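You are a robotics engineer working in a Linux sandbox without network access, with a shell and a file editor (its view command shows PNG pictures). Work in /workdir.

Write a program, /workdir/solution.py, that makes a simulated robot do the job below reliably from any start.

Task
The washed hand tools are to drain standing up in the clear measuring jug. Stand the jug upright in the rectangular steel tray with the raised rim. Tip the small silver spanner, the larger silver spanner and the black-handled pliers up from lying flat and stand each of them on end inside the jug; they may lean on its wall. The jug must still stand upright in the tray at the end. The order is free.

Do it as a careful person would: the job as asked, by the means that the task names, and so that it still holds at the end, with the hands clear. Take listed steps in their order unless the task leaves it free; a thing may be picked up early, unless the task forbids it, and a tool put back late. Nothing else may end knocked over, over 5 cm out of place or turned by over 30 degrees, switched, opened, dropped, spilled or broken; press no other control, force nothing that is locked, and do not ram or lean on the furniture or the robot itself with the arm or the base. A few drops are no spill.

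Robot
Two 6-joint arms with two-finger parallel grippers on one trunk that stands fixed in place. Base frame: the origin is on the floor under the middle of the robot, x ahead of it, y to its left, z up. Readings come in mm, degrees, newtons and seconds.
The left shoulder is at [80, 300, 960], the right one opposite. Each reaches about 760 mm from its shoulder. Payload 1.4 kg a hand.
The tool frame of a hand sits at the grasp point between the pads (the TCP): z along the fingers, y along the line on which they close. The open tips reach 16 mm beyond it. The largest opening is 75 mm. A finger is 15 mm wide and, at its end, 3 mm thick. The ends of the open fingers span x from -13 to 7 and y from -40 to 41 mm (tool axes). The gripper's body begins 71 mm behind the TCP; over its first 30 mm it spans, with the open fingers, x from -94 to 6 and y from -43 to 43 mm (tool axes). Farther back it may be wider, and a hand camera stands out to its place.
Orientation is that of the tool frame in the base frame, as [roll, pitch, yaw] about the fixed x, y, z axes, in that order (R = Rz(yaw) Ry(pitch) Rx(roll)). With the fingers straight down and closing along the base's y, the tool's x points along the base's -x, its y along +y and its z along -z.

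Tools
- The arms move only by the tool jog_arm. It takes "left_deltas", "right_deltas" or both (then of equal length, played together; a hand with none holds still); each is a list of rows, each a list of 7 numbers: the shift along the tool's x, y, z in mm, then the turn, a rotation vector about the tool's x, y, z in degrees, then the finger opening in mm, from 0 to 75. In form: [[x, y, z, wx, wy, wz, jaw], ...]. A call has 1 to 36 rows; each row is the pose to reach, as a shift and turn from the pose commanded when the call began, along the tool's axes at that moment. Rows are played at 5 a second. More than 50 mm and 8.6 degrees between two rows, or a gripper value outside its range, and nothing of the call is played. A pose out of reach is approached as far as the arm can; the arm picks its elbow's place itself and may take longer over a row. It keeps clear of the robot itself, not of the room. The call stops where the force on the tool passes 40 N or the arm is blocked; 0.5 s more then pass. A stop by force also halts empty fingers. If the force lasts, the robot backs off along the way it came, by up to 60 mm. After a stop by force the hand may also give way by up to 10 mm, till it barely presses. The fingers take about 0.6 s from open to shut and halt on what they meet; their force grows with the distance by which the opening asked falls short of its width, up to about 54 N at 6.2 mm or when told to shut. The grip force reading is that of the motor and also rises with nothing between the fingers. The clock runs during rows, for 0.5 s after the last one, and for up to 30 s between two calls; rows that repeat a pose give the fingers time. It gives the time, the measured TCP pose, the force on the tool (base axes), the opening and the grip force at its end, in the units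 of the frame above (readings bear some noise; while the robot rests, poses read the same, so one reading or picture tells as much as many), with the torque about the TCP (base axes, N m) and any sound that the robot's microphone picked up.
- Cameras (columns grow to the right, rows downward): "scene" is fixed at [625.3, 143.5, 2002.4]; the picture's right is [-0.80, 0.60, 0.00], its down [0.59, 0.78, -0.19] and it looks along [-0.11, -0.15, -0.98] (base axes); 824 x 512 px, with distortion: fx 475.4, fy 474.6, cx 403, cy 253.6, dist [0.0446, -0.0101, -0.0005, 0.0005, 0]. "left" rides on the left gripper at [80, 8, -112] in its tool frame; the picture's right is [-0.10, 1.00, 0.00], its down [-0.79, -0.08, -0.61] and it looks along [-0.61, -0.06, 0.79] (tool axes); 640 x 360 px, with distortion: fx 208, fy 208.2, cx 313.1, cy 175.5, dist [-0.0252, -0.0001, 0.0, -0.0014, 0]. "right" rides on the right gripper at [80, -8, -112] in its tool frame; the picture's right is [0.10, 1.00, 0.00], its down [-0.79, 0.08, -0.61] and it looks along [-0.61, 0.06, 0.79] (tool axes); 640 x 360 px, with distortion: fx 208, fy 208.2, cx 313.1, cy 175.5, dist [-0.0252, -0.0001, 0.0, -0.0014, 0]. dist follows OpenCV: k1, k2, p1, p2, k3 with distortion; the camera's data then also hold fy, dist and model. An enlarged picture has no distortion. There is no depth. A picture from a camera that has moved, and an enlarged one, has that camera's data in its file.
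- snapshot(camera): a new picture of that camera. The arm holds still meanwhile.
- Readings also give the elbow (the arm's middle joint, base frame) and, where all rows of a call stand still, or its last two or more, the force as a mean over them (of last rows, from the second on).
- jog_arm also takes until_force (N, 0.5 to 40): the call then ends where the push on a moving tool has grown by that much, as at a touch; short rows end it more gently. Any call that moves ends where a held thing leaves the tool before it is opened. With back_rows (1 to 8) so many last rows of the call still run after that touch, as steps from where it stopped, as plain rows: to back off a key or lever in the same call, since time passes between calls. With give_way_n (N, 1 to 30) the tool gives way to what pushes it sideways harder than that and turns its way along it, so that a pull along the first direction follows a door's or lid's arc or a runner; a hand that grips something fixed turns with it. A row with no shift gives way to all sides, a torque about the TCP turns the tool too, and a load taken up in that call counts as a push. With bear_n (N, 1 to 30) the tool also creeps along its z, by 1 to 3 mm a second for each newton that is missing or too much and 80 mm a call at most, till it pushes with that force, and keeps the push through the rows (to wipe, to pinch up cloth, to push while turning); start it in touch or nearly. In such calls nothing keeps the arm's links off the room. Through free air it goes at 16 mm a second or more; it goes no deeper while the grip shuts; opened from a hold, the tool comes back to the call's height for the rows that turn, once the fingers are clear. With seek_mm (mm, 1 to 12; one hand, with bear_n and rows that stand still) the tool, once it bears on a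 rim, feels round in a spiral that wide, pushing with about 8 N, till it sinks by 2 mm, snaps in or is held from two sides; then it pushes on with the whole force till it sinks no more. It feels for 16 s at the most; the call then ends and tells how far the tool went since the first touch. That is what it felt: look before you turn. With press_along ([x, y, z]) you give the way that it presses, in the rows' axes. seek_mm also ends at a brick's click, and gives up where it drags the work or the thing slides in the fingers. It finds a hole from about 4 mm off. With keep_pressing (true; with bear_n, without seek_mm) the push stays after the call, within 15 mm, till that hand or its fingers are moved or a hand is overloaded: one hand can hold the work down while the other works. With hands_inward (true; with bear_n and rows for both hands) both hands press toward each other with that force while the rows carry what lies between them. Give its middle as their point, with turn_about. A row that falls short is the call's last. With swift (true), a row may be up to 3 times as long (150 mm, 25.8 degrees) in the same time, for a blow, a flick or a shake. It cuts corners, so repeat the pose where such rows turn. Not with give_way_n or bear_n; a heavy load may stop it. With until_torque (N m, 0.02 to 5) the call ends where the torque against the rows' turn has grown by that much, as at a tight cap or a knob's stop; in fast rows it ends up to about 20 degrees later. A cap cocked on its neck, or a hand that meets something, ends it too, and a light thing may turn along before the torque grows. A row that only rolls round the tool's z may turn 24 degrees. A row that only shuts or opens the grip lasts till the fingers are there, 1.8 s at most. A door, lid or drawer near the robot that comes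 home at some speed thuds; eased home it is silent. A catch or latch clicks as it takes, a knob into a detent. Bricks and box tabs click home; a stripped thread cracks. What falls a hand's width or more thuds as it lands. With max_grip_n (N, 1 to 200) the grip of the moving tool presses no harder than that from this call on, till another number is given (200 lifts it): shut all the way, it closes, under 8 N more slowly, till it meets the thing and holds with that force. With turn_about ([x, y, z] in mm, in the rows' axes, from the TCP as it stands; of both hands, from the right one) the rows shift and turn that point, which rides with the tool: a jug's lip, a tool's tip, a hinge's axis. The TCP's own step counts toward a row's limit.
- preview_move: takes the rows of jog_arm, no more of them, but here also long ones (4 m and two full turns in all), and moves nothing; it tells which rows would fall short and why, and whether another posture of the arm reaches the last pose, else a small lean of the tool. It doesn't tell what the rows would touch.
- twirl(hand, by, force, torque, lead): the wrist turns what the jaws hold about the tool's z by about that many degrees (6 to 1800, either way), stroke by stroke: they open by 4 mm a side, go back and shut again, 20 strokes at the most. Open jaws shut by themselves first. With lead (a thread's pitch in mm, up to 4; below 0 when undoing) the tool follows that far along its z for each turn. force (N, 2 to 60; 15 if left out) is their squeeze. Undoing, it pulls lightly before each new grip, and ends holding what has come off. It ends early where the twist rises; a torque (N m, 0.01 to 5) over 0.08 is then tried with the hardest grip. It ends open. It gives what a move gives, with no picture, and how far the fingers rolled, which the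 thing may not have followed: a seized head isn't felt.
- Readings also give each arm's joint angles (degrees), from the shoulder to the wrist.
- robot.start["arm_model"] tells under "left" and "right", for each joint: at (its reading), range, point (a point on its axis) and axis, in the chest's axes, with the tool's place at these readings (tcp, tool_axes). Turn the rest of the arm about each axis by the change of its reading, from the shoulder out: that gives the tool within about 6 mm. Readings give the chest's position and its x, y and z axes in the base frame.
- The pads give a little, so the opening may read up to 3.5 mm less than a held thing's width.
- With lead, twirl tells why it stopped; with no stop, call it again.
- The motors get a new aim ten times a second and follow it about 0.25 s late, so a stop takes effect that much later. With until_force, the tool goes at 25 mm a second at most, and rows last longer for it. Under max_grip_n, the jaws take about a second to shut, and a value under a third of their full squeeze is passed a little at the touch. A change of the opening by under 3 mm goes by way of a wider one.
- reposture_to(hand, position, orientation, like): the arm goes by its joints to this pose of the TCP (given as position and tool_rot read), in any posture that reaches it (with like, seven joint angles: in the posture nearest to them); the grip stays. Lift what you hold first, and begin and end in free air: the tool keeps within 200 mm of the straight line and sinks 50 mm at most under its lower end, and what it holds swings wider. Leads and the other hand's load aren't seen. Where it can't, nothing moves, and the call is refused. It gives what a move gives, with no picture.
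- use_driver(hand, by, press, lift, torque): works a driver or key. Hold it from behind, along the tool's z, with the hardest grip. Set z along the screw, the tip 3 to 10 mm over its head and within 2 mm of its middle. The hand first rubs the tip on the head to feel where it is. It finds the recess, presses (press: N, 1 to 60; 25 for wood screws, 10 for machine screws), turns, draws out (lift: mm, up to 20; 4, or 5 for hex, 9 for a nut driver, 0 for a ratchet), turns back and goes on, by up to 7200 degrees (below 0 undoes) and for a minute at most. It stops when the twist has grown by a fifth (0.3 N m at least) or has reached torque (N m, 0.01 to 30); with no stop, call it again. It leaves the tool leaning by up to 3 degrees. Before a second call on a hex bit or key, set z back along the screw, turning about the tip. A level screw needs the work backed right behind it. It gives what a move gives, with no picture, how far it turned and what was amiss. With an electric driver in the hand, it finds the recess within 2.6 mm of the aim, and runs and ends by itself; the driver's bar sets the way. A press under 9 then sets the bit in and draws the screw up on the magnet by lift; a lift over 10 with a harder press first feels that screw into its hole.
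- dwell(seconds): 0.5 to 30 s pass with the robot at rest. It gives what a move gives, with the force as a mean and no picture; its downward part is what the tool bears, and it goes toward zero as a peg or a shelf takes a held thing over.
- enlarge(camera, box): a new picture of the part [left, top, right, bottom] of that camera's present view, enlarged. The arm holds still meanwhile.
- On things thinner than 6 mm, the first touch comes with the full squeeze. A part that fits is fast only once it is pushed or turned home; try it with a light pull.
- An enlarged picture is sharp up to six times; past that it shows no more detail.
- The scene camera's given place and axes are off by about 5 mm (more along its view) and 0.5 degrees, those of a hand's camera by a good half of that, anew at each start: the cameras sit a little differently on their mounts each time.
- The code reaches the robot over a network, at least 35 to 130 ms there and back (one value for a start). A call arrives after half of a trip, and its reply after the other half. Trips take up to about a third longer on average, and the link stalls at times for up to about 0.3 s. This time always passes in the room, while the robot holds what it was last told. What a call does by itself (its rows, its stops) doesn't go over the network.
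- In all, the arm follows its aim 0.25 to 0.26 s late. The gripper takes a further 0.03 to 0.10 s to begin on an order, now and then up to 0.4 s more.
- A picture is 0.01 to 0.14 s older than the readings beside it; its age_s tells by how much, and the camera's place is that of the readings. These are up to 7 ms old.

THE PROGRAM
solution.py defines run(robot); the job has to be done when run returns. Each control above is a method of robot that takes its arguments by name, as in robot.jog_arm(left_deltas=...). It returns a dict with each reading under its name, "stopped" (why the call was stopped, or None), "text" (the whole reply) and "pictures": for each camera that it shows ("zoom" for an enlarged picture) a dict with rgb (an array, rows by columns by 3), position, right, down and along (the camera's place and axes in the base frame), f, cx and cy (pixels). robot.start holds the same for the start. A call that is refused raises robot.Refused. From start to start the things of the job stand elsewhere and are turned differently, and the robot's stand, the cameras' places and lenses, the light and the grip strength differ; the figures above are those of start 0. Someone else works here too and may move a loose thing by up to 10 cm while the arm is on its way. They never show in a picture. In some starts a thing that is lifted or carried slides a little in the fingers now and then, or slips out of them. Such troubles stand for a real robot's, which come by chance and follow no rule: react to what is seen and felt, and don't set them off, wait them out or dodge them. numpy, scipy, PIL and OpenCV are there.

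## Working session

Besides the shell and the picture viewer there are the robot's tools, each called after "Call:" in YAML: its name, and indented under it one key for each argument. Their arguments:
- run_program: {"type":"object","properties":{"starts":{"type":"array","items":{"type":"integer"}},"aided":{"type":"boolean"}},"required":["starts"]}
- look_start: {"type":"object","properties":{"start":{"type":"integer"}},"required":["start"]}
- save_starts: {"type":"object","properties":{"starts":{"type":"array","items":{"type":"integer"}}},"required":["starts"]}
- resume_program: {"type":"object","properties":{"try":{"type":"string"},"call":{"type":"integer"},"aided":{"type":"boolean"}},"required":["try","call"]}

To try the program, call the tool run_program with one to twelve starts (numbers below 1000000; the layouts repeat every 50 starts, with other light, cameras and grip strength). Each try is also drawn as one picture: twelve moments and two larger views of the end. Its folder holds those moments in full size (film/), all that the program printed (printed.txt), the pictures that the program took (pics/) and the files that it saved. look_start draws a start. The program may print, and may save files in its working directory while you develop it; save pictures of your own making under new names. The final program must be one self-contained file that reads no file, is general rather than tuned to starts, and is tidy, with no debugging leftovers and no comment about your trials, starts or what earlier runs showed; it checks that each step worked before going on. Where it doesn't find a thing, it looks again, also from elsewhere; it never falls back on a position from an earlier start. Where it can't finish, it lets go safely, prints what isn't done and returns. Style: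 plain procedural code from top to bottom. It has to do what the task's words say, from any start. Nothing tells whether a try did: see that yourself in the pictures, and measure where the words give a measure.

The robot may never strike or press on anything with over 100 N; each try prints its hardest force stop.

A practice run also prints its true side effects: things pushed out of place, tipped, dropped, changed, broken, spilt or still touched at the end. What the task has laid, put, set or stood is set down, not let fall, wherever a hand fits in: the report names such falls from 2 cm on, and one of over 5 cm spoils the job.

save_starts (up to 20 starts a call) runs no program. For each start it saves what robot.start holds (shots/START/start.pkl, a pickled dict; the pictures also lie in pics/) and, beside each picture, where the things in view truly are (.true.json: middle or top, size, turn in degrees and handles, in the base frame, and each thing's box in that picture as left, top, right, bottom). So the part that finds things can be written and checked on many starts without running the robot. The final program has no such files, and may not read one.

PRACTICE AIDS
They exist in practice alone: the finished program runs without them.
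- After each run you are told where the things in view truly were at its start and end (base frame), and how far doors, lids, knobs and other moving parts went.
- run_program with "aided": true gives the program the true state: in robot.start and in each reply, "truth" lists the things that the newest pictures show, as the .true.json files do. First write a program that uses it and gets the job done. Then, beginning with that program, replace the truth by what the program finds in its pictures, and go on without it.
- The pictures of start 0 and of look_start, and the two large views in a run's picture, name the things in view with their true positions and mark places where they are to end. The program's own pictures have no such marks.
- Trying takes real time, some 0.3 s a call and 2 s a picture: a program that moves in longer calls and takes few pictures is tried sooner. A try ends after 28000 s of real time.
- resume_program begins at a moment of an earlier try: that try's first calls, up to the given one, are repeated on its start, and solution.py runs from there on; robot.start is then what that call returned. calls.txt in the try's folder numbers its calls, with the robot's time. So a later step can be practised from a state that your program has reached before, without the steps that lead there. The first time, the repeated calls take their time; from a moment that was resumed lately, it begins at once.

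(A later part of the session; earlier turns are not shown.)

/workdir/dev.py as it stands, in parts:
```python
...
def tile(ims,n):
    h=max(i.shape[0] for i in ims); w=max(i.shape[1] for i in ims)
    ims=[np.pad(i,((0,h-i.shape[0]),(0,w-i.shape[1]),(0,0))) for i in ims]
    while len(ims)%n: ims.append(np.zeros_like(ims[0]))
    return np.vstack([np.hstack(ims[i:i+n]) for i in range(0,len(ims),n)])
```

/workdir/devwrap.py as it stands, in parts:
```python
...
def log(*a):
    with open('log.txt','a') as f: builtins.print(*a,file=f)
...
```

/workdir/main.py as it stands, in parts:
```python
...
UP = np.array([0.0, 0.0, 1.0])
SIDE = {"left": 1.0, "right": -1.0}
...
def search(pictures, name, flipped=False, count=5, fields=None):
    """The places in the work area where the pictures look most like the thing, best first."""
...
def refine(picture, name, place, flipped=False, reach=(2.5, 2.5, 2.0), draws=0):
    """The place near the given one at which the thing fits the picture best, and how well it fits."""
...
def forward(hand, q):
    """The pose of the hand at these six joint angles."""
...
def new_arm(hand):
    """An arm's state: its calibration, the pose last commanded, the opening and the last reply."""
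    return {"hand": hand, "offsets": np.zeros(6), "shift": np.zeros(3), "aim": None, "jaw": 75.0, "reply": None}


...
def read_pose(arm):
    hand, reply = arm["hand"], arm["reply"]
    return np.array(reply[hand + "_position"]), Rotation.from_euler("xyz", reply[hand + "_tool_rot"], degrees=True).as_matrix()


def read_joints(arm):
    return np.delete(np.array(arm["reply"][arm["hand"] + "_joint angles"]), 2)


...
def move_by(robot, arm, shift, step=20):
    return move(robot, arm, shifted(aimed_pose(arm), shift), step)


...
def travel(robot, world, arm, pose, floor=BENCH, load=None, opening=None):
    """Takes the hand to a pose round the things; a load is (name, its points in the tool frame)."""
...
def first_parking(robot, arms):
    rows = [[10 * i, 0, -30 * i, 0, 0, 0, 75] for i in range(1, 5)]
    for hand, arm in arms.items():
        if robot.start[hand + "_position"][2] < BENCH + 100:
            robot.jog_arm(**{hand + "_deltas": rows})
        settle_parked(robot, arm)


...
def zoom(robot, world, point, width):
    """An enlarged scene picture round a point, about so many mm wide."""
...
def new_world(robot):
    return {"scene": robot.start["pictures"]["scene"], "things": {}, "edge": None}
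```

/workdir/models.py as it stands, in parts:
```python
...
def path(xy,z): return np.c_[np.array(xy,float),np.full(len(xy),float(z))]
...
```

Call:
run_program:
  starts: [0,8,9]
  aided: true

```text
start 0: the program crashed; ended at 71 s after 59 calls; force stops 0; side effects: none; picture: runs/010_start0/film.png
truly, at the start (base frame, mm): measuring jug middle [609.0, -238.0, 972.0], turned 36.0 degrees; drying tray top [538.0, 25.0, 901.0], turned -180.0 degrees; spanner middle [431.0, 343.0, 903.0], turned -52.0 degrees; oil jug top [597.0, -247.0, 904.0], turned 36.0 degrees; spanner middle [514.0, 446.0, 904.0], turned -92.0 degrees; circlip pliers middle [604.0, 220.0, 905.0], turned -144.0 degrees; spanners drawer middle [560.0, -300.0, 740.0], slid to 0.0 (shut 0.0, open 400.0); pliers handle middle [602.0, 255.0, 906.0], turned to -0.0 degrees (shut 0.0, open 14.0); drying tray middle [538.0, 25.0, 909.0], turned -180.0 degrees; bearings drawer middle [560.0, -300.0, 624.0], slid to 0.0 (shut 0.0, open 400.0); steel tongs middle [516.0, -636.0, 908.0], turned -90.0 degrees
truly, at the end (base frame, mm): measuring jug middle [545.0, 25.0, 976.0], turned 33.0 degrees; drying tray top [538.0, 25.0, 901.0], turned 180.0 degrees; spanner middle [431.0, 343.0, 903.0], turned -52.0 degrees; oil jug top [533.0, 17.0, 908.0], turned 33.0 degrees; spanner middle [514.0, 446.0, 904.0], turned -92.0 degrees; circlip pliers middle [604.0, 220.0, 905.0], turned -144.0 degrees; steel tongs middle [516.0, -636.0, 908.0], turned -90.0 degrees; inspection cover middle [500.0, 760.0, 904.0], turned -90.0 degrees
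truly, parts that move: spanners drawer slides from 0 (shut) to 400 (open) mm: 0 at the start, 0 to 0 on the way, 0 at the end; pliers handle turns from 0 (shut) to 14 (open) degrees: -0 at the start, -0 to -0 on the way, -0 at the end; bearings drawer slides from 0 (shut) to 400 (open) mm: 0 at the start, 0 to 0 on the way, 0 at the end; bolted input shaft turns from 0 (shut) to 360 (open) degrees: 0 at the start, 0 to 0 on the way, 0 at the end; bolt shank slides from 0 (shut) to 42 (open) mm: 0 at the start, 0 to 0 on the way, 0 at the end; outer mounting bolt turns from 0 (shut) to 9474 (open) degrees: 0 at the start, 0 to 0 on the way, 0 at the end; bolt shank slides from 0 (shut) to 63 (open) mm: 0 at the start, 0 to 0 on the way, 0 at the end; heater dial turns from 0 (shut) to 90 (open) degrees: 0 at the start, 0 to 0 on the way, 0 at the end
Traceback (most recent call last):
  File "solution.py", line 13, in run
    print(jug_in_tray(world))
          ~~~~~~~~~~~^^^^^^^
  File "/workdir/main.py", line 832, in jug_in_tray
    jug, tray = (on_bench(world["things"][name]["place"]) for name in ("jug", "tray"))
    ^^^^^^^^^
  File "/workdir/main.py", line 832, in <genexpr>
    jug, tray = (on_bench(world["things"][name]["place"]) for name in ("jug", "tray"))
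                          ~~~~~~~~~~~~~~~^^^^^^
KeyError: 'jug'

start 8: the program ran to its end; ended at 70 s after 68 calls; force stops 0; side effects: none; picture: runs/010_start8/film.png
truly, at the start (base frame, mm): measuring jug middle [707.0, -371.0, 972.0], turned 145.0 degrees; drying tray top [573.0, -16.0, 901.0], turned 116.0 degrees; spanner middle [510.0, 298.0, 903.0], turned -70.0 degrees; oil jug top [719.0, -379.0, 904.0], turned 145.0 degrees; spanner middle [620.0, 290.0, 904.0], turned -77.0 degrees; circlip pliers middle [700.0, 250.0, 905.0], turned -90.0 degrees; pliers handle middle [670.0, 269.0, 906.0], turned to -0.0 degrees (shut 0.0, open 14.0); spanners drawer middle [660.0, -400.0, 740.0], slid to 0.0 (shut 0.0, open 400.0); drying tray middle [573.0, -16.0, 909.0], turned 116.0 degrees; bearings drawer middle [660.0, -400.0, 624.0], slid to 0.0 (shut 0.0, open 400.0); inspection cover middle [600.0, 660.0, 904.0], turned -90.0 degrees
truly, at the end (base frame, mm): measuring jug middle [571.0, -27.0, 976.0], turned -131.0 degrees; drying tray top [573.0, -16.0, 901.0], turned 117.0 degrees; spanner middle [510.0, 298.0, 903.0], turned -70.0 degrees; oil jug top [581.0, -16.0, 908.0], turned -131.0 degrees; spanner middle [620.0, 290.0, 904.0], turned -77.0 degrees; circlip pliers middle [700.0, 250.0, 905.0], turned -90.0 degrees
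truly, parts that move: pliers handle turns from 0 (shut) to 14 (open) degrees: -0 at the start, -0 to -0 on the way, -0 at the end; spanners drawer slides from 0 (shut) to 400 (open) mm: 0 at the start, 0 to 0 on the way, 0 at the end; bearings drawer slides from 0 (shut) to 400 (open) mm: 0 at the start, 0 to 0 on the way, 0 at the end; bolted input shaft turns from 0 (shut) to 360 (open) degrees: 0 at the start, 0 to 0 on the way, 0 at the end; bolt shank slides from 0 (shut) to 42 (open) mm: 0 at the start, 0 to 0 on the way, 0 at the end; outer mounting bolt turns from 0 (shut) to 9474 (open) degrees: 0 at the start, 0 to 0 on the way, 0 at the end; bolt shank slides from 0 (shut) to 63 (open) mm: 0 at the start, 0 to 0 on the way, 0 at the end; inner mounting bolt turns from 0 (shut) to 14283 (open) degrees: 0 at the start, 0 to 0 on the way, 0 at the end
True

start 9: the program ran to its end; ended at 68 s after 62 calls; force stops 0; side effects: none; picture: runs/010_start9/film.png
truly, at the start (base frame, mm): measuring jug middle [543.0, -331.0, 972.0], turned -68.0 degrees; drying tray top [652.0, 22.0, 901.0], turned 110.0 degrees; spanner middle [573.0, 326.0, 903.0], turned 91.0 degrees; oil jug top [538.0, -317.0, 904.0], turned -68.0 degrees; spanner middle [630.0, 350.0, 904.0], turned -90.0 degrees; circlip pliers middle [704.0, 311.0, 905.0], turned -85.0 degrees; pliers handle middle [672.0, 327.0, 906.0], turned to -0.0 degrees (shut 0.0, open 14.0); drying tray middle [652.0, 22.0, 909.0], turned 110.0 degrees; spanners drawer middle [660.0, -300.0, 740.0], slid to 0.0 (shut 0.0, open 400.0); bearings drawer middle [660.0, -300.0, 624.0], slid to 0.0 (shut 0.0, open 400.0)
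truly, at the end (base frame, mm): measuring jug middle [660.0, 0.0, 976.0], turned -45.0 degrees; drying tray top [652.0, 22.0, 901.0], turned 110.0 degrees; spanner middle [573.0, 326.0, 903.0], turned 91.0 degrees; oil jug top [650.0, 11.0, 908.0], turned -45.0 degrees; spanner middle [630.0, 350.0, 904.0], turned -90.0 degrees; circlip pliers middle [704.0, 311.0, 905.0], turned -85.0 degrees
truly, parts that move: pliers handle turns from 0 (shut) to 14 (open) degrees: -0 at the start, -0 to -0 on the way, -0 at the end; spanners drawer slides from 0 (shut) to 400 (open) mm: 0 at the start, 0 to 0 on the way, 0 at the end; bearings drawer slides from 0 (shut) to 400 (open) mm: 0 at the start, 0 to 0 on the way, 0 at the end; bolted input shaft turns from 0 (shut) to 360 (open) degrees: 0 at the start, 0 to 0 on the way, 0 at the end; bolt shank slides from 0 (shut) to 63 (open) mm: 0 at the start, 0 to 0 on the way, 0 at the end; inner mounting bolt turns from 0 (shut) to 14283 (open) degrees: 0 at the start, 0 to 0 on the way, 0 at the end
True
```

```bash
cd /workdir && wc -l src/*.py && cut -c1-230 runs/010_start0/log.txt | grep -v enlarge; ls runs/010_start0/pics | tail -22
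```

```text
  179 src/p1.py
  139 src/p2.py
  170 src/p3.py
  194 src/p4.py
  138 src/p5.py
  114 src/p6.py
    2 src/p9.py
  936 total
  #1 t1.4 l n4  F[0.2, 1.2, -2.5] w75.0/75 g0.1 
  #2 reposture_to 
  #3 t4.5 r n4  F[-2.7, -0.6, -3.8] w75.1/75 g0.0 
  #4 reposture_to 
refine(pic tray [540. 16.  0.] False) -> (0.85,[540.3 17.5  0.4]) [0.0s]
refine(pic jug [ 600. -256.  36.] False) -> (0.59,[ 601.1 -255.5  36.7]) [0.0s]
refine(pic large spanner [512. 442. 267.] False) -> (0.82,[512.5 442.3 268.5]) [0.0s]
refine(pic small spanner [428. 340. 309.] True) -> (0.76,[428.6 338.2 307.8]) [0.0s]
refine(pic pliers [592. 230. 216.] False) -> (0.76,[591.2 229.1 215.4]) [0.0s]
find_edge((pic,pic,pic,pic)) -> 376.00 [0.2s]
survey() -> None [3.5s]
{tray:{place:[540.3 17.5  0.4],flipped:False,fit:0.85},jug:{place:[ 601.1 -255.5  36.7],flipped:False,fit:0.59},large spanner:{place:[512.5 442.3 268.5],flipped:False,fit:0.82},small spanner:{place:[428.6 338.2 307.8],flipped:True
route(right [ 34.8 20.4 49.3 81.1 82.7 -92.8] 1045.00 None) -> ([-70. -15. 95. 70. 90.  0.],[ 34.8 14.4 49.3 81.1 82.7 -92.8],[ 34.8 20.4 49.3 81.1 82.7 -92.8]) [0.0s]
  #14 t15.1 r n18 err [-2.7 -1.6 -0.4] [-0. -0.2 -0.5] at [ 378.5 -416.4 1138.1] F[-0.8, 0.6, -2.0] w75.1/75 g0.0 
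  #15 t19.4 r n18 err [-0.7 -2.5 -0.3] [ 0.1 -0.1 -0.4] at [ 435.5 -68.5 1135.8] F[-4.1, -2.6, -3.6] w75.1/75 g0.1 
  #16 snapshot right jug[609,-238,972]y36t0z900 small[431,343,903]y-52t1z899 large[514,446,904]y-92t1z898 pliers[604,220,905]y-144t0z898 tray[538,25,909]y-180t0z900
route(right [33.5 29.3 42.2 73.5 90. -0. ] 1045.00 None) -> ([ 34.8 20.4 49.3 81.1 82.7 -92.8],[33.5 29.3 42.2 73.5 90. -0. ],[33.5 29.3 42.2 73.5 90. -0. ]) [0.0s]
  #17 t23.8 r n18 err [-2.7 0.3 2.9] [ 0.2 -0.2 0.6] at [ 444.5 -43.5 1105.5] F[0.7, 1.0, 1.5] w75.1/75 g0.0 
  #18 snapshot right jug[609,-238,972]y36t0z900 small[431,343,903]y-52t1z899 large[514,446,904]y-92t1z898 pliers[604,220,905]y-144t0z898 tray[538,25,909]y-180t0z900
route(right [32.2 20.4 49.3 81.1 97.3 92.8] 1045.00 None) -> ([33.5 29.3 42.2 73.5 90. -0. ],[32.2 20.4 49.3 81.1 97.3 92.8],[32.2 20.4 49.3 81.1 97.3 92.8]) [0.0s]
  #19 t28.2 r n18 err [ 0.5 2.1 -4. ] [-0.3 0.5 0.5] at [ 422.7 -43.5 1132.3] F[-0.3, -0.1, -2.8] w75.1/75 g0.1 
  #20 snapshot right jug[609,-238,972]y36t0z900 small[431,343,903]y-52t1z899 large[514,446,904]y-92t1z898 pliers[604,220,905]y-144t0z898 tray[538,25,909]y-180t0z900
route(right [-70. -15. 95. 70. 90. -0.] 1045.00 None) -> ([32.2 20.4 49.3 81.1 97.3 92.8],[-70. -21. 95. 70. 90. -0.],[-70. -15. 95. 70. 90. -0.]) [0.0s]
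  #21 t32.7 r n18 err [ 2.1 -1.9 -0. ] [ 0.5 0.4 -0.5] at [ 226.4 -520.2 1121.4] F[3.1, -2.1, 4.5] w75.1/75 g0.0 
  #22 t34.3 r n5 err [-0.3 1.5 2.2] [-0.5 -0.2 -0.2] at [ 150.1 -547.2 1088.5] F[-0.4, -0.8, 2.6] w75.1/75 g0.1 
  #23 reposture_to 
refine(pic tray [540.3 17.5  0.4] False) -> (0.85,[540.1 17.4  0.4]) [0.0s]
refine(pic jug [ 601.1 -255.5  36.7] False) -> (0.59,[ 601.1 -255.4  36.7]) [0.0s]
refine(pic large spanner [512.5 442.3 268.5] False) -> (0.82,[512.4 442.3 268.6]) [0.0s]
refine(pic small spanner [428.6 338.2 307.8] True) -> (0.76,[428.7 338.1 307.7]) [0.0s]
refine(pic pliers [591.2 229.1 215.4] False) -> (0.77,[591.2 229.1 215.4]) [0.0s]
survey() -> None [0.2s]
calibrate(right (pic,pic,pic) {tray:{place:[540.1 17.4  0.4],flipped:False,fit:0.85},large spanner:{place:[512.4 442.3 268.6],flipped:False,fit:0.82},small span) -> (0.47,0.72) [0.9s]
calibrate_hand(right) -> True [1.3s]
[-0.2 -0.2 -0.  -1.1  0.3 -2.4] [-6.  -0.6 12.5]
plan_jug(right) -> (([-10.3 56.1 140. ],.),[540.1 17.4 36.7]) [0.3s]
route(right [ 4.  38.6 33.2 72.6 63.7 -33.1] 1045.00 None) -> ([-70. -15. 95. 70. 90.  0.],[ 4.  38.6 33.2 72.6 63.7 -33.1],[ 4.  38.6 33.2 72.6 63.7 -33.1]) [0.0s]
  #29 t41.6 r n18 err [-2.5 0.9 1.7] [-0.2 0. -0.5] at [ 531.2 -319.1 1118.6] F[-9.7, 0.6, -6.3] w50.3/50 g0.1 
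  #30 t43.1 r n4 err [-0.8 -0.6 2.2] [-0.2 -0.1 -0.5] at [ 558.2 -217.4 1107.2] F[-4.8, 0.2, -3.3] w50.3/50 g0.0 
refine(pic jug [ 601.1 -255.4  36.7]) -> (0.57,[ 601.1 -255.  36.4]) [0.0s]
  #32 t45.1 r n6 err [ 1.1 -0.6 -6. ] [-0.2 1. -0.4] at [ 560.8 -217.4 1034.6] F[11.4, 0.5, 5.4] w50.3/50 g0.1 
  #33 t46.5 r n2 err [-0.2 0.6 -7. ] [-0.1 1. -0.3] at [ 559.2 -215.6 1033.3] F[-0.6, -0.9, 0.6] w5.7/0 g54.5 
  #34 t47.9 r n4 err [-5.6 -0.1 -7.1] [-0.1 1.8 -0.4] at [ 553.9 -216.6 1070.3] F[-1.0, 0.5, -1.8] w5.7/0 g54.2 
  #35 t48.8 r n1 err [-5.9 -0.1 -7.8] [-0.1 1.9 -0.3] at [ 553.6 -216.7 1071.1] F[-6.9, 0.3, -5.8] w5.7/0 g53.9 
  #36 t52.7 r n16 err [-5.3 -4.4 -7.1] [-0.9 2.  0.3] at [ 493.1  52.2 1071.7] F[4.1, 4.0, 2.4] w5.7/0 g53.7 
refine(pic tray [540.1 17.4  0.4]) -> (0.81,[540.3 17.9  0.2]) [0.0s]
  #38 t54.3 r n4 err [ -3.4 -2.4 -11.5] [-1.  2.  0.3] at [ 494.7  54.4 1039.3] F[7.7, 4.6, 3.8] w5.7/0 g54.6 
  #39 t55.1 r n1 err [-3.4 -3.2 -7.7] [-0.7 1.8 0.2] at [ 494.9  53.3 1039.1] F[5.7, 4.7, 5.3] w5.7/0 g54.0 
  #40 t56.0 r n1 err [-3.6 -2.4 -3.8] [-0.6 1.6 0.2] at [ 494.7  54.4 1039.5] F[4.1, 2.5, 2.9] w5.7/0 g53.5 
lower_to_touch(right 1018.33) -> True [0.0s]
  #41 t56.8 r n1 err [-4.2 -2.8 -7.9] [-0.7 1.8 0.3] at [ 494.  53.8 1038.9] F[-6.7, -5.8, -5.7] w5.7/0 g54.0 
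  #42 t58.9 r n2 err [-4.2 -3.6 -8. ] [-0.7 1.9 0.3] at [ 494.2  53.1 1038.2] F[0.5, 0.4, 0.9] w30.5/30 g0.2 
  #43 t60.7 r n6 err [ 0.4 -0.5 -8.1] [-0.7 1.1 -0.1] at [ 498.8  56.2 1103.4] F[9.5, 7.3, 4.7] w30.5/30 g0.1 
move_jug(right) -> None [0.5s]
route(right [-70. -15. 95. 70. 90.  0.] 1045.00 None) -> ([38.7 43.1 28.8 59.4 86.6 -6. ],[-70. -15. 95. 70. 90.  0.],[-70. -15. 95. 70. 90.  0.]) [0.0s]
  #44 t65.0 r n18 err [ 4. -3.2 0.7] [-0.3 -0.  0.1] at [ 394.3 -498.3 1133.6] F[3.3, -2.3, 3.9] w30.5/30 g0.1 
  #45 t67.8 r n11 err [ 2.6 -3.  0.3] [-0.6 -0.2 0.2] at [ 144.9 -557.2 1101.9] F[1.5, -2.7, 3.2] w30.5/30 g0.1 
  #46 reposture_to 
refine(pic tray [540.1 17.4  0.4] False) -> (0.84,[540.2 17.5  0.4]) [0.0s]
refine(pic jug [540.1 17.4 36.7] False) -> (0.43,[532.7 10.6 33.6]) [0.0s]
refine(pic large spanner [512.4 442.3 268.6] False) -> (0.82,[512.4 442.3 268.6]) [0.0s]
refine(pic small spanner [428.7 338.1 307.7] True) -> (0.76,[428.7 338.1 307.7]) [0.0s]
refine(pic pliers [591.2 229.1 215.4] False) -> (0.76,[591.2 229.1 215.3]) [0.0s]
refine(pic jug [766. 200. 300.] False) -> (0.20,[763.5 202.3 302. ]) [0.0s]
refine(pic jug [ 720. -402. 132.] False) -> (0.20,[ 720.7 -402.7 133.7]) [0.0s]
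refine(pic jug [308. 44. 186.] False) -> (0.32,[307.5 45.4 184.3]) [0.0s]
refine(pic jug [ 724. -420.  18.] False) -> (0.22,[ 723.9 -419.5  15. ]) [0.0s]
survey() -> None [1.1s]
{tray:{place:[540.2 17.5  0.4],flipped:False,fit:0.85},large spanner:{place:[512.4 442.3 268.6],flipped:False,fit:0.82},small spanner:{place:[428.7 338.1 307.7],flipped:True,fit:0.76},pliers:{place:[591.2 229.1 215.3],flipped:Fals
058_zoom.json
058_zoom.png
059_zoom.json
059_zoom.png
060_zoom.json
060_zoom.png
061_zoom.json
061_zoom.png
062_zoom.json
062_zoom.png
063_zoom.json
063_zoom.png
064_zoom.json
064_zoom.png
065_zoom.json
065_zoom.png
066_zoom.json
066_zoom.png
067_zoom.json
067_zoom.png
068_zoom.json
068_zoom.png
```

```bash
cd /workdir && grep -n "enlarge" runs/010_start0/log.txt | tail -14 | cut -c1-30 | tr '\n' ' '; grep -h "refine(pic jug\|^\[.*\] \[" runs/010_start{8,9}/log.txt | cut -c1-120; grep -h "/0 g" runs/010_start{8,9}/log.txt | cut -c1-140; python3 - <<'E'
from dev import *
import glob
ims=[]
for s in (0,8,9):
    L=open(f'runs/010_start{s}/log.txt').read().split('\n')
    import re
    idx=[int(re.search(r'#(\d+)',L[i-1]).group(1)) for i,l in enumerate(L) if l.startswith('refine(pic jug')]
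    print(idx)
print(sorted(glob.glob('runs/010_start0/pics/*.png')))
E
```

```text
61:  #37 enlarge scene jug[544 75:  #47 enlarge scene jug[545 77:  #48 enlarge scene jug[545 79:  #49 enlarge scene jug[545 81:  #50 enlarge scene jug[545 83:  #51 enlarge scene jug[545 85:  #52 enlarge scene jug[545 86:  #53 enlarge scene jug[545 87:  #54 enlarge scene jug[545 88:  #55 enlarge scene jug[545 89:  #56 enlarge scene jug[545 91:  #57 enlarge scene jug[545 93:  #58 enlarge scene jug[545 95:  #59 enlarge scene jug[545 refine(pic jug [ 726. -374. 144.] False) -> (0.62,[ 725.3 -374.6 145.4]) [0.0s]
refine(pic jug [ 725.3 -374.6 145.4] False) -> (0.62,[ 725.3 -374.6 145.4]) [0.0s]
[ 0.8  0.6  0.4  1.2  1.2 -1.8] [10.2  4.9  0.5]
refine(pic jug [ 725.3 -374.6 145.4]) -> (0.61,[ 725.5 -373.7 146. ]) [0.0s]
refine(pic jug [578. -13.3 235.4] False) -> (0.44,[586.1 -12.4 229.1]) [0.0s]
refine(pic jug [588. -10. 228.] False) -> (0.43,[587.2 -12.2 228.5]) [0.0s]
refine(pic jug [586. -82. 168.] False) -> (0.22,[587.3 -81.6 165.9]) [0.0s]
refine(pic jug [ 784. -534.  30.] False) -> (0.20,[ 783.3 -534.1  30.2]) [0.0s]
refine(pic jug [ 528. -326. 294.] False) -> (0.66,[ 528.6 -324.8 291.6]) [0.0s]
refine(pic jug [ 528.6 -324.8 291.6] False) -> (0.66,[ 528.9 -324.6 291.3]) [0.0s]
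[-0.2 -0.2 -0.2 -2.9  0.1  0.7] [-23.2  -8.2  -1.2]
refine(pic jug [ 528.9 -324.6 291.3]) -> (0.64,[ 528.7 -324.8 291.6]) [0.0s]
refine(pic jug [631.  7.4 321.3] False) -> (0.48,[638.8  3.7 315.4]) [0.0s]
refine(pic jug [370. -52. 138.] False) -> (0.34,[369.2 -54. 139. ]) [0.0s]
refine(pic jug [372. -26. 138.] False) -> (0.27,[370.2 -25. 138.9]) [0.0s]
refine(pic jug [638.  4. 318.] False) -> (0.48,[639.1  3.7 315.4]) [0.0s]
  #41 t44.0 r n2 err [-0.8 -0.5 -1.6] [-0.1 0.3 0.2] at [ 696.7 -424.8 1036.5] F[-4.5, 0.7, 0.9] w4.5/0 g53.1 
  #42 t45.4 r n4 err [ -2.4  0.7 -26.2] [0.3 3.8 0.2] at [ 694.2 -424. 1049.9] F[8.1, -0.4, -1.2] w4.5/0 g53.7 
  #43 t46.6 r n3 err [ -2.3 -0.1 -17.4] [0.2 3.2 0.2] at [ 694.7 -424. 1083.3] F[-5.5, 0.2, -4.6] w4.5/0 g52.7 
  #44 t50.9 r n18 err [-1.5 -4.4 -8.1] [-0.9 1.2 -1. ] at [ 642.8 -124. 1091.7] F[-11.5, -1.0, -7.9] w4.5/0 g53.5 
  #45 t52.6 r n6 err [ 0.7 -4.5 -9.1] [-1.4 1.5 -1. ] at [ 628.  -45.2 1090.5] F[-6.2, -2.0, -3.6] w4.5/0 g53.3 
  #47 t54.2 r n4 err [ 1.6 -2.7 -21.8] [-1.5 2.7 -0.7] at [ 629.  -44.1 1050.6] F[15.3, 3.2, 4.3] w4.5/0 g52.7 
  #48 t55.0 r n1 err [ 1.3 -3.6 -22.6] [-1.5 2.7 -0.8] at [ 628.2 -44.3 1045.2] F[9.5, 2.2, 1.5] w4.5/0 g53.0 
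  #49 t55.8 r n1 err [ 2.  -3.2 -21.4] [-1.5 2.6 -0.8] at [ 629.  -44.1 1042.5] F[8.2, 1.7, 1.6] w4.5/0 g53.6 
  #50 t56.6 r n1 err [ 1.9 -3.1 -17.3] [-1.3 2. -0.7] at [ 629.  -44.1 1043. ] F[10.4, 2.1, 2.2] w4.5/0 g52.8 
  #51 t57.5 r n1 err [ 1.1 -3. -21.8] [-1.4 2.2 -0.7] at [ 628.5 -44.2 1042.4] F[-6.2, -1.0, -5.2] w4.5/0 g52.8 
  #35 t41.9 r n2 err [-1.4 1.  4.6] [ 0.1 -0.5 0.1] at [ 500.3 -374.8 1040.9] F[0.3, -0.4, 2.6] w5.6/0 g58.8 
  #36 t43.3 r n4 err [ -6.9 -0.2 -13.8] [-0.3 2.7 0.1] at [ 494.9 -376. 1060.1] F[-3.2, -0.4, -4.5] w5.6/0 g58.5 
  #37 t44.3 r n2 err [ -6.1 -0.6 -12.9] [-0.3 2.7 0.2] at [ 495.5 -376. 1079.8] F[-4.5, -0.6, -4.8] w5.6/0 g58.2 
  #38 t48.5 r n18 err [-2.5 -3. -7.2] [-1.4 1.8 -0.3] at [ 617.3 -86.1 1085.3] F[9.0, 5.1, 2.6] w5.6/0 g59.6 
  #39 t49.6 r n2 err [ -3.4 -2.9 -31.1] [-2.9 4.3 -0.2] at [ 630.4 -52.8 1061. ] F[9.9, 5.0, 0.5] w5.6/0 g58.4 
  #41 t51.0 r n4 err [ 1.1 -0.4 13.3] [ 0.7 -1.6 -0.3] at [ 633.5 -51. 1078. ] F[1.4, -0.2, 2.5] w5.6/0 g59.4 
  #42 t51.8 r n1 err [ -4.4 -4.4 -10. ] [-1.4 1.8 -0.3] at [ 629.  -54.9 1050.5] F[-13.7, -8.4, -7.7] w5.6/0 g58.9 
  #43 t52.5 r n1 err [-4.9 -4. -5.3] [-1.3 1.6 -0.2] at [ 628.  -54.2 1051.4] F[-3.0, -1.8, -0.9] w5.6/0 g59.4 
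  #44 t53.3 r n1 err [-3.6 -3.2 -3.5] [-1.  1.2 -0.2] at [ 629.4 -53.4 1048.4] F[3.8, 3.3, 2.3] w5.6/0 g59.4 
  #45 t54.1 r n1 err [-3.2 -3. -7.5] [-1.2 1.4 -0.2] at [ 629.8 -53.1 1049.2] F[-7.0, -4.4, -3.4] w5.6/0 g58.5 
[10, 25, 31, 48, 56, 57, 58, 59]
[10, 33, 39, 58, 66, 67, 68]
[10, 28, 33, 52, 60, 61, 62]
['runs/010_start0/pics/000_left.png', 'runs/010_start0/pics/000_right.png', 'runs/010_start0/pics/000_scene.png', 'runs/010_start0/pics/006_zoom.png', 'runs/010_start0/pics/007_zoom.png', 'runs/010_start0/pics/008_zoom.png', 'runs/010_start0/pics/009_zoom.png', 'runs/010_start0/pics/010_zoom.png', 'runs/010_start0/pics/011_zoom.png', 'runs/010_start0/pics/012_zoom.png', 'runs/010_start0/pics/013_zoom.png', 'runs/010_start0/pics/014_zoom.png', 'runs/010_start0/pics/018_right.png', 'runs/010_start0/pics/021_right.png', 'runs/010_start0/pics/023_right.png', 'runs/010_start0/pics/028_zoom.png', 'runs/010_start0/pics/029_zoom.png', 'runs/010_start0/pics/030_zoom.png', 'runs/010_start0/pics/031_zoom.png', 'runs/010_start0/pics/032_zoom.png', 'runs/010_start0/pics/036_zoom.png', 'runs/010_start0/pics/043_zoom.png', 'runs/010_start0/pics/056_zoom.png', 'runs/010_start0/pics/057_zoom.png', 'runs/010_start0/pics/058_zoom.png', 'runs/010_start0/pics/059_zoom.png', 'runs/010_start0/pics/060_zoom.png', 'runs/010_start0/pics/061_zoom.png', 'runs/010_start0/pics/062_zoom.png', 'runs/010_start0/pics/063_zoom.png', 'runs/010_start0/pics/064_zoom.png', 'runs/010_start0/pics/065_zoom.png', 'runs/010_start0/pics/066_zoom.png', 'runs/010_start0/pics/067_zoom.png', 'runs/010_start0/pics/068_zoom.png']
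```

```bash
cd /workdir && sed -n '/plan_jug/,/move_jug/p' runs/010_start9/log.txt | cut -c1-210; python3 - <<'E'
from dev import *
import glob
ims=[cv2.imread('runs/010_start0/pics/056_zoom.png'),cv2.imread('runs/010_start0/pics/043_zoom.png')]
for s in (8,9):
    f=sorted(glob.glob(f'runs/010_start{s}/pics/*zoom.png')); ims.append(cv2.imread(f[-3 if s==8 else -1]))
cv2.imwrite('pics/a.png',tile(ims,2))
E
grep -n "" runs/010_start9/calls.txt | sed -n '36,44p' | cut -c1-400
```

```text
plan_jug(right) -> (([ 37.3 -44. 136.2],.),[631.  7.4 321.3]) [0.2s]
route(right [ 2.2  4.2 95.5 22.3 125.5 20.9] 1045.00 None) -> ([-70. -15. 95. 70. 90.  0.],[ 2.2 -1.8 95.5 22.3 125.5 20.9],[ 2.2  4.2 95.5 22.3 125.5 20.9]) [0.0s]
  #32 t38.7 r n16 err [-1.3 0.7 4. ] [ 0.2 -0.4 0.2] at [ 500.1 -374.8 1105.5] F[3.1, 1.2, 3.5] w50.0/50 g0.1 
  #33 enlarge scene jug[543,-331,972]y-68t0z900 small[573,326,903]y91t1z899 large[630,350,904]y-90t1z898 pliers[704,311,905]y-85t0z898
refine(pic jug [ 528.9 -324.6 291.3]) -> (0.64,[ 528.7 -324.8 291.6]) [0.0s]
  #34 t40.6 r n6 err [-2.  0.7 5.5] [ 0.2 -0.5 0.2] at [ 498.9 -374.9 1041.5] F[0.2, 0.9, 2.4] w50.0/50 g0.0 
  #35 t41.9 r n2 err [-1.4 1.  4.6] [ 0.1 -0.5 0.1] at [ 500.3 -374.8 1040.9] F[0.3, -0.4, 2.6] w5.6/0 g58.8 
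  #36 t43.3 r n4 err [ -6.9 -0.2 -13.8] [-0.3 2.7 0.1] at [ 494.9 -376. 1060.1] F[-3.2, -0.4, -4.5] w5.6/0 g58.5 
  #37 t44.3 r n2 err [ -6.1 -0.6 -12.9] [-0.3 2.7 0.2] at [ 495.5 -376. 1079.8] F[-4.5, -0.6, -4.8] w5.6/0 g58.2 
  #38 t48.5 r n18 err [-2.5 -3. -7.2] [-1.4 1.8 -0.3] at [ 617.3 -86.1 1085.3] F[9.0, 5.1, 2.6] w5.6/0 g59.6 
  #39 t49.6 r n2 err [ -3.4 -2.9 -31.1] [-2.9 4.3 -0.2] at [ 630.4 -52.8 1061. ] F[9.9, 5.0, 0.5] w5.6/0 g58.4 
  #40 enlarge scene jug[661,1,1020]y-45t3z944 small[573,326,903]y91t1z899 large[630,350,904]y-90t1z898 pliers[704,311,905]y-85t0z898 tray[652,22,909]y110t0z900
refine(pic tray [641.3 14.1 110.7]) -> (0.89,[641.3 14.2 110.7]) [0.0s]
  #41 t51.0 r n4 err [ 1.1 -0.4 13.3] [ 0.7 -1.6 -0.3] at [ 633.5 -51. 1078. ] F[1.4, -0.2, 2.5] w5.6/0 g59.4 
  #42 t51.8 r n1 err [ -4.4 -4.4 -10. ] [-1.4 1.8 -0.3] at [ 629.  -54.9 1050.5] F[-13.7, -8.4, -7.7] w5.6/0 g58.9 
  #43 t52.5 r n1 err [-4.9 -4. -5.3] [-1.3 1.6 -0.2] at [ 628.  -54.2 1051.4] F[-3.0, -1.8, -0.9] w5.6/0 g59.4 
  #44 t53.3 r n1 err [-3.6 -3.2 -3.5] [-1.  1.2 -0.2] at [ 629.4 -53.4 1048.4] F[3.8, 3.3, 2.3] w5.6/0 g59.4 
lower_to_touch(right 1025.87) -> True [0.0s]
  #45 t54.1 r n1 err [-3.2 -3. -7.5] [-1.2 1.4 -0.2] at [ 629.8 -53.1 1049.2] F[-7.0, -4.4, -3.4] w5.6/0 g58.5 
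  #46 t56.1 r n2 err [-3.2 -4.2 -7.8] [-1.2 1.4 -0.2] at [ 629.9 -54.4 1049. ] F[0.3, 0.3, -0.4] w30.3/30 g0.1 
  #47 t57.8 r n6 err [-0. -0.4 14.3] [ 1.3 -1.7 -0. ] at [ 632.6 -51.3 1136.5] F[2.8, 0.7, 1.8] w30.3/30 g0.1 
move_jug(right) -> None [0.4s]
36:36 43.3 s jog_arm
37:37 44.3 s jog_arm
38:38 48.5 s jog_arm
39:39 49.6 s jog_arm
40:40 49.6 s enlarge
41:41 51.0 s jog_arm
42:42 51.8 s jog_arm
43:43 52.5 s jog_arm
44:44 53.3 s jog_arm
```

View /workdir/pics/a.png

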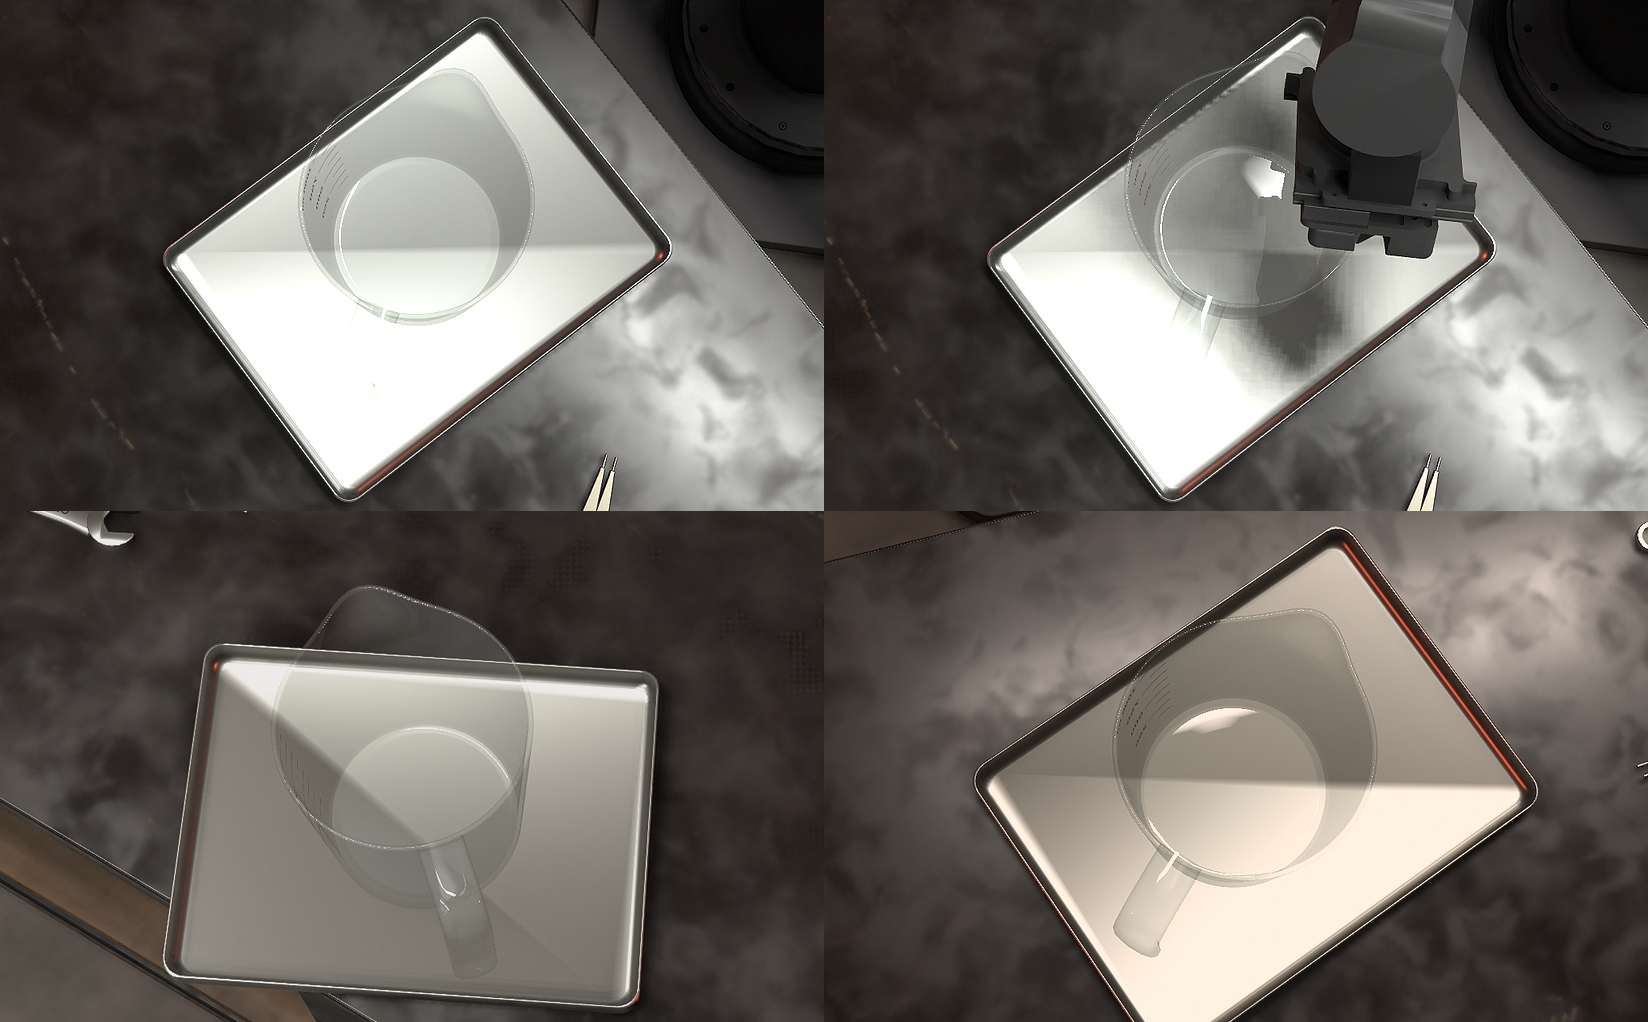

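```bash
cd /workdir && cat > solution.py <<'E'
import sys
sys.path.insert(0,'/workdir')
import devwrap, main
from devwrap import log, short
from main import *
def run(robot):
    arms={h:main.new_arm(h) for h in SIDE}; world=new_world(robot); world['edge']=470
    first_parking(robot,arms)
    arm=arms['right']
    def e(): return (read_pose(arm)[0]-forward('right',arm['aim'])[0])[2].round(1)
    def watch(tag):
        o=[e()]; q=[read_joints(arm)-arm['aim']]
        for i in range(3): arm['reply']=robot.dwell(seconds=0.5); o.append(e())
        log(tag,np.array(o),q[0],read_joints(arm)-arm['aim'])
    for q in ([10,35,50,25,110,20],[10,10,80,50,90,0]):
        travel(robot,world,arm,forward('right',np.array(q,float))); watch('arrive %s'%forward('right',arm['aim'])[0])
        for step in (12,5):
            move_by(robot,arm,50*UP,step); watch('up %d'%step)
            move_by(robot,arm,-50*UP,step); watch('down %d'%step)
        o=[]
        for i in range(10): move_by(robot,arm,4*UP); o.append(e())
        log('steps up',np.array(o)); o=[]
        for i in range(12): move_by(robot,arm,-4*UP); o.append(e())
        log('steps down',np.array(o))
        move_by(robot,arm,[-100,0,0],18); watch('in')
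        move_by(robot,arm,[100,0,0],18); watch('out')
        move_by(robot,arm,[-100,0,0],8); watch('in slow')
        move_by(robot,arm,[100,0,0],8); watch('out slow')
E
```

```text
(no output)
```

Call:
run_program:
  starts: [9]

```text
start 9: the program ran to its end; ended at 141 s after 121 calls; force stops 0; side effects: none; picture: runs/011_start9/film.png
truly, at the start (base frame, mm): measuring jug middle [543.0, -331.0, 972.0], turned -68.0 degrees; drying tray top [652.0, 22.0, 901.0], turned 110.0 degrees; spanner middle [573.0, 326.0, 903.0], turned 91.0 degrees; oil jug top [538.0, -317.0, 904.0], turned -68.0 degrees; spanner middle [630.0, 350.0, 904.0], turned -90.0 degrees; circlip pliers middle [704.0, 311.0, 905.0], turned -85.0 degrees; pliers handle middle [672.0, 327.0, 906.0], turned to -0.0 degrees (shut 0.0, open 14.0); drying tray middle [652.0, 22.0, 909.0], turned 110.0 degrees; spanners drawer middle [660.0, -300.0, 740.0], slid to 0.0 (shut 0.0, open 400.0); bearings drawer middle [660.0, -300.0, 624.0], slid to 0.0 (shut 0.0, open 400.0)
truly, at the end (base frame, mm): measuring jug middle [543.0, -331.0, 972.0], turned -68.0 degrees; drying tray top [652.0, 22.0, 901.0], turned 110.0 degrees; spanner middle [573.0, 326.0, 903.0], turned 91.0 degrees; oil jug top [538.0, -317.0, 904.0], turned -68.0 degrees; spanner middle [630.0, 350.0, 904.0], turned -90.0 degrees; circlip pliers middle [704.0, 311.0, 905.0], turned -85.0 degrees; drying tray middle [652.0, 22.0, 909.0], turned 110.0 degrees; spanners drawer middle [660.0, -300.0, 740.0], slid to 0.0 (shut 0.0, open 400.0); bolted input shaft middle [885.0, -134.0, 1112.0], turned to 0.0 degrees (shut 0.0, open 360.0)
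truly, parts that move: pliers handle turns from 0 (shut) to 14 (open) degrees: -0 at the start, -0 to -0 on the way, -0 at the end; spanners drawer slides from 0 (shut) to 400 (open) mm: 0 at the start, 0 to 0 on the way, 0 at the end; bearings drawer slides from 0 (shut) to 400 (open) mm: 0 at the start, 0 to 0 on the way, 0 at the end; bolted input shaft turns from 0 (shut) to 360 (open) degrees: 0 at the start, 0 to 0 on the way, 0 at the end; heater dial turns from 0 (shut) to 90 (open) degrees: 0 at the start, 0 to 0 on the way, 0 at the end
```

```bash
cd /workdir && cat runs/011_start9/log.txt
```

```text
arrive [ 675.5 -235.  1138. ] [5.6 5.7 5.7 5.7] [ 0.  -0.  -1.4  1.3 -0.3 -0.3] [-0.1 -0.  -1.4  1.3 -0.3 -0.3]
up 12 [-10.   -9.6  -9.6  -9.6] [-0.1  0.5  0.2  0.8 -0.4 -0.1] [-0.1  0.4  0.6  0.2 -0.3 -0.1]
down 12 [-0.2 -4.1 -2.7 -2.6] [-0.  -0.6  1.2 -0.8 -0.3 -0.1] [-0.1 -0.6  1.5 -0.8 -0.3 -0.1]
up 5 [-10.4  -7.5  -7.5  -7.6] [-0.1  0.9 -0.5  1.  -0.3 -0.1] [-0.1  0.7 -0.4  0.6 -0.3 -0.1]
down 5 [-14.  -13.9 -13.8 -13.6] [-0.1  0.7  0.7  0.1 -0.3 -0.1] [-0.1  0.7  0.7  0.1 -0.3 -0.1]
steps up [-5.6 -2.8  2.6  2.5  3.2  5.7  4.5  4.7  3.2  3.5]
steps down [ 1.7 -4.3 -7.7 -7.9 -8.5 -8.6 -8.8 -7.  -8.6 -8.  -7.7 -7.3]
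in [-4.6 -4.8 -4.8 -4.9] [-0.2  0.9 -0.4 -0.2 -0.4 -0.3] [-0.1  0.9 -0.3 -0.2 -0.4 -0.3]
out [3.9 4.1 4.2 4.2] [ 0.1 -0.7  0.6 -0.5  0.1  0.1] [ 0.1 -0.7  0.5 -0.5  0.1  0.1]
in slow [-3.  -3.2 -3.2 -3.2] [-0.4  0.7 -0.6  0.4 -0.6 -0.4] [-0.4  0.7 -0.6  0.3 -0.6 -0.4]
out slow [4.3 4.4 4.4 4.5] [ 0.3 -1.1  1.1 -0.8  0.3  0.2] [ 0.3 -1.1  1.1 -0.8  0.3  0.2]
arrive [ 485.1 -225.  1067.5] [-1.5 -1.5 -1.5 -1.6] [-0.1  0.4  0.1 -1.   0.1  0.2] [-0.1  0.4  0.1 -1.   0.1  0.2]
up 12 [-0.   0.1  0.1  0.1] [-0.1 -1.1  1.8 -1.4  0.1 -0. ] [-0.1 -1.1  1.8 -1.4  0.1 -0. ]
down 12 [-3.1 -3.3 -3.3 -3.3] [-0.2  0.3  0.3 -0.1  0.  -0. ] [-0.1  0.3  0.3 -0.1  0.1  0.1]
up 5 [1.5 1.6 1.7 1.7] [-0.1 -1.1  1.4 -1.   0.1 -0. ] [-0.1 -1.1  1.4 -1.1  0.1 -0. ]
down 5 [-3.3 -3.3 -3.4 -3.4] [-0.1  0.7 -0.5  0.5  0.1 -0. ] [-0.1  0.7 -0.4  0.6  0.1 -0. ]
steps up [-6.1 -4.3 -1.7 -0.3  1.7  0.7  0.5  0.6  0.3  0.2]
steps down [ 2.8  1.2 -0.8 -2.7 -3.3 -2.6 -3.  -4.3 -3.6 -2.5 -3.2 -3.3]
in [3.  2.8 2.8 2.8] [-0.2  0.5 -0.8 -0.2 -0.4 -0.2] [-0.2  0.5 -0.8 -0.1 -0.4 -0.2]
out [2.1 2.2 2.2 2.3] [ 0.2 -0.2 -0.3  0.3  0.4  0.3] [ 0.1 -0.2 -0.3  0.2  0.4  0.3]
in slow [1.5 1.4 1.4 1.3] [-0.4  0.6 -0.6 -0.4 -0.4 -0.3] [-0.4  0.6 -0.6 -0.4 -0.5 -0.3]
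out slow [-0.7 -0.6 -0.6 -0.5] [ 0.4 -0.4  0.4  0.3  0.6  0.4] [ 0.3 -0.4  0.3  0.3  0.6  0.4]
```

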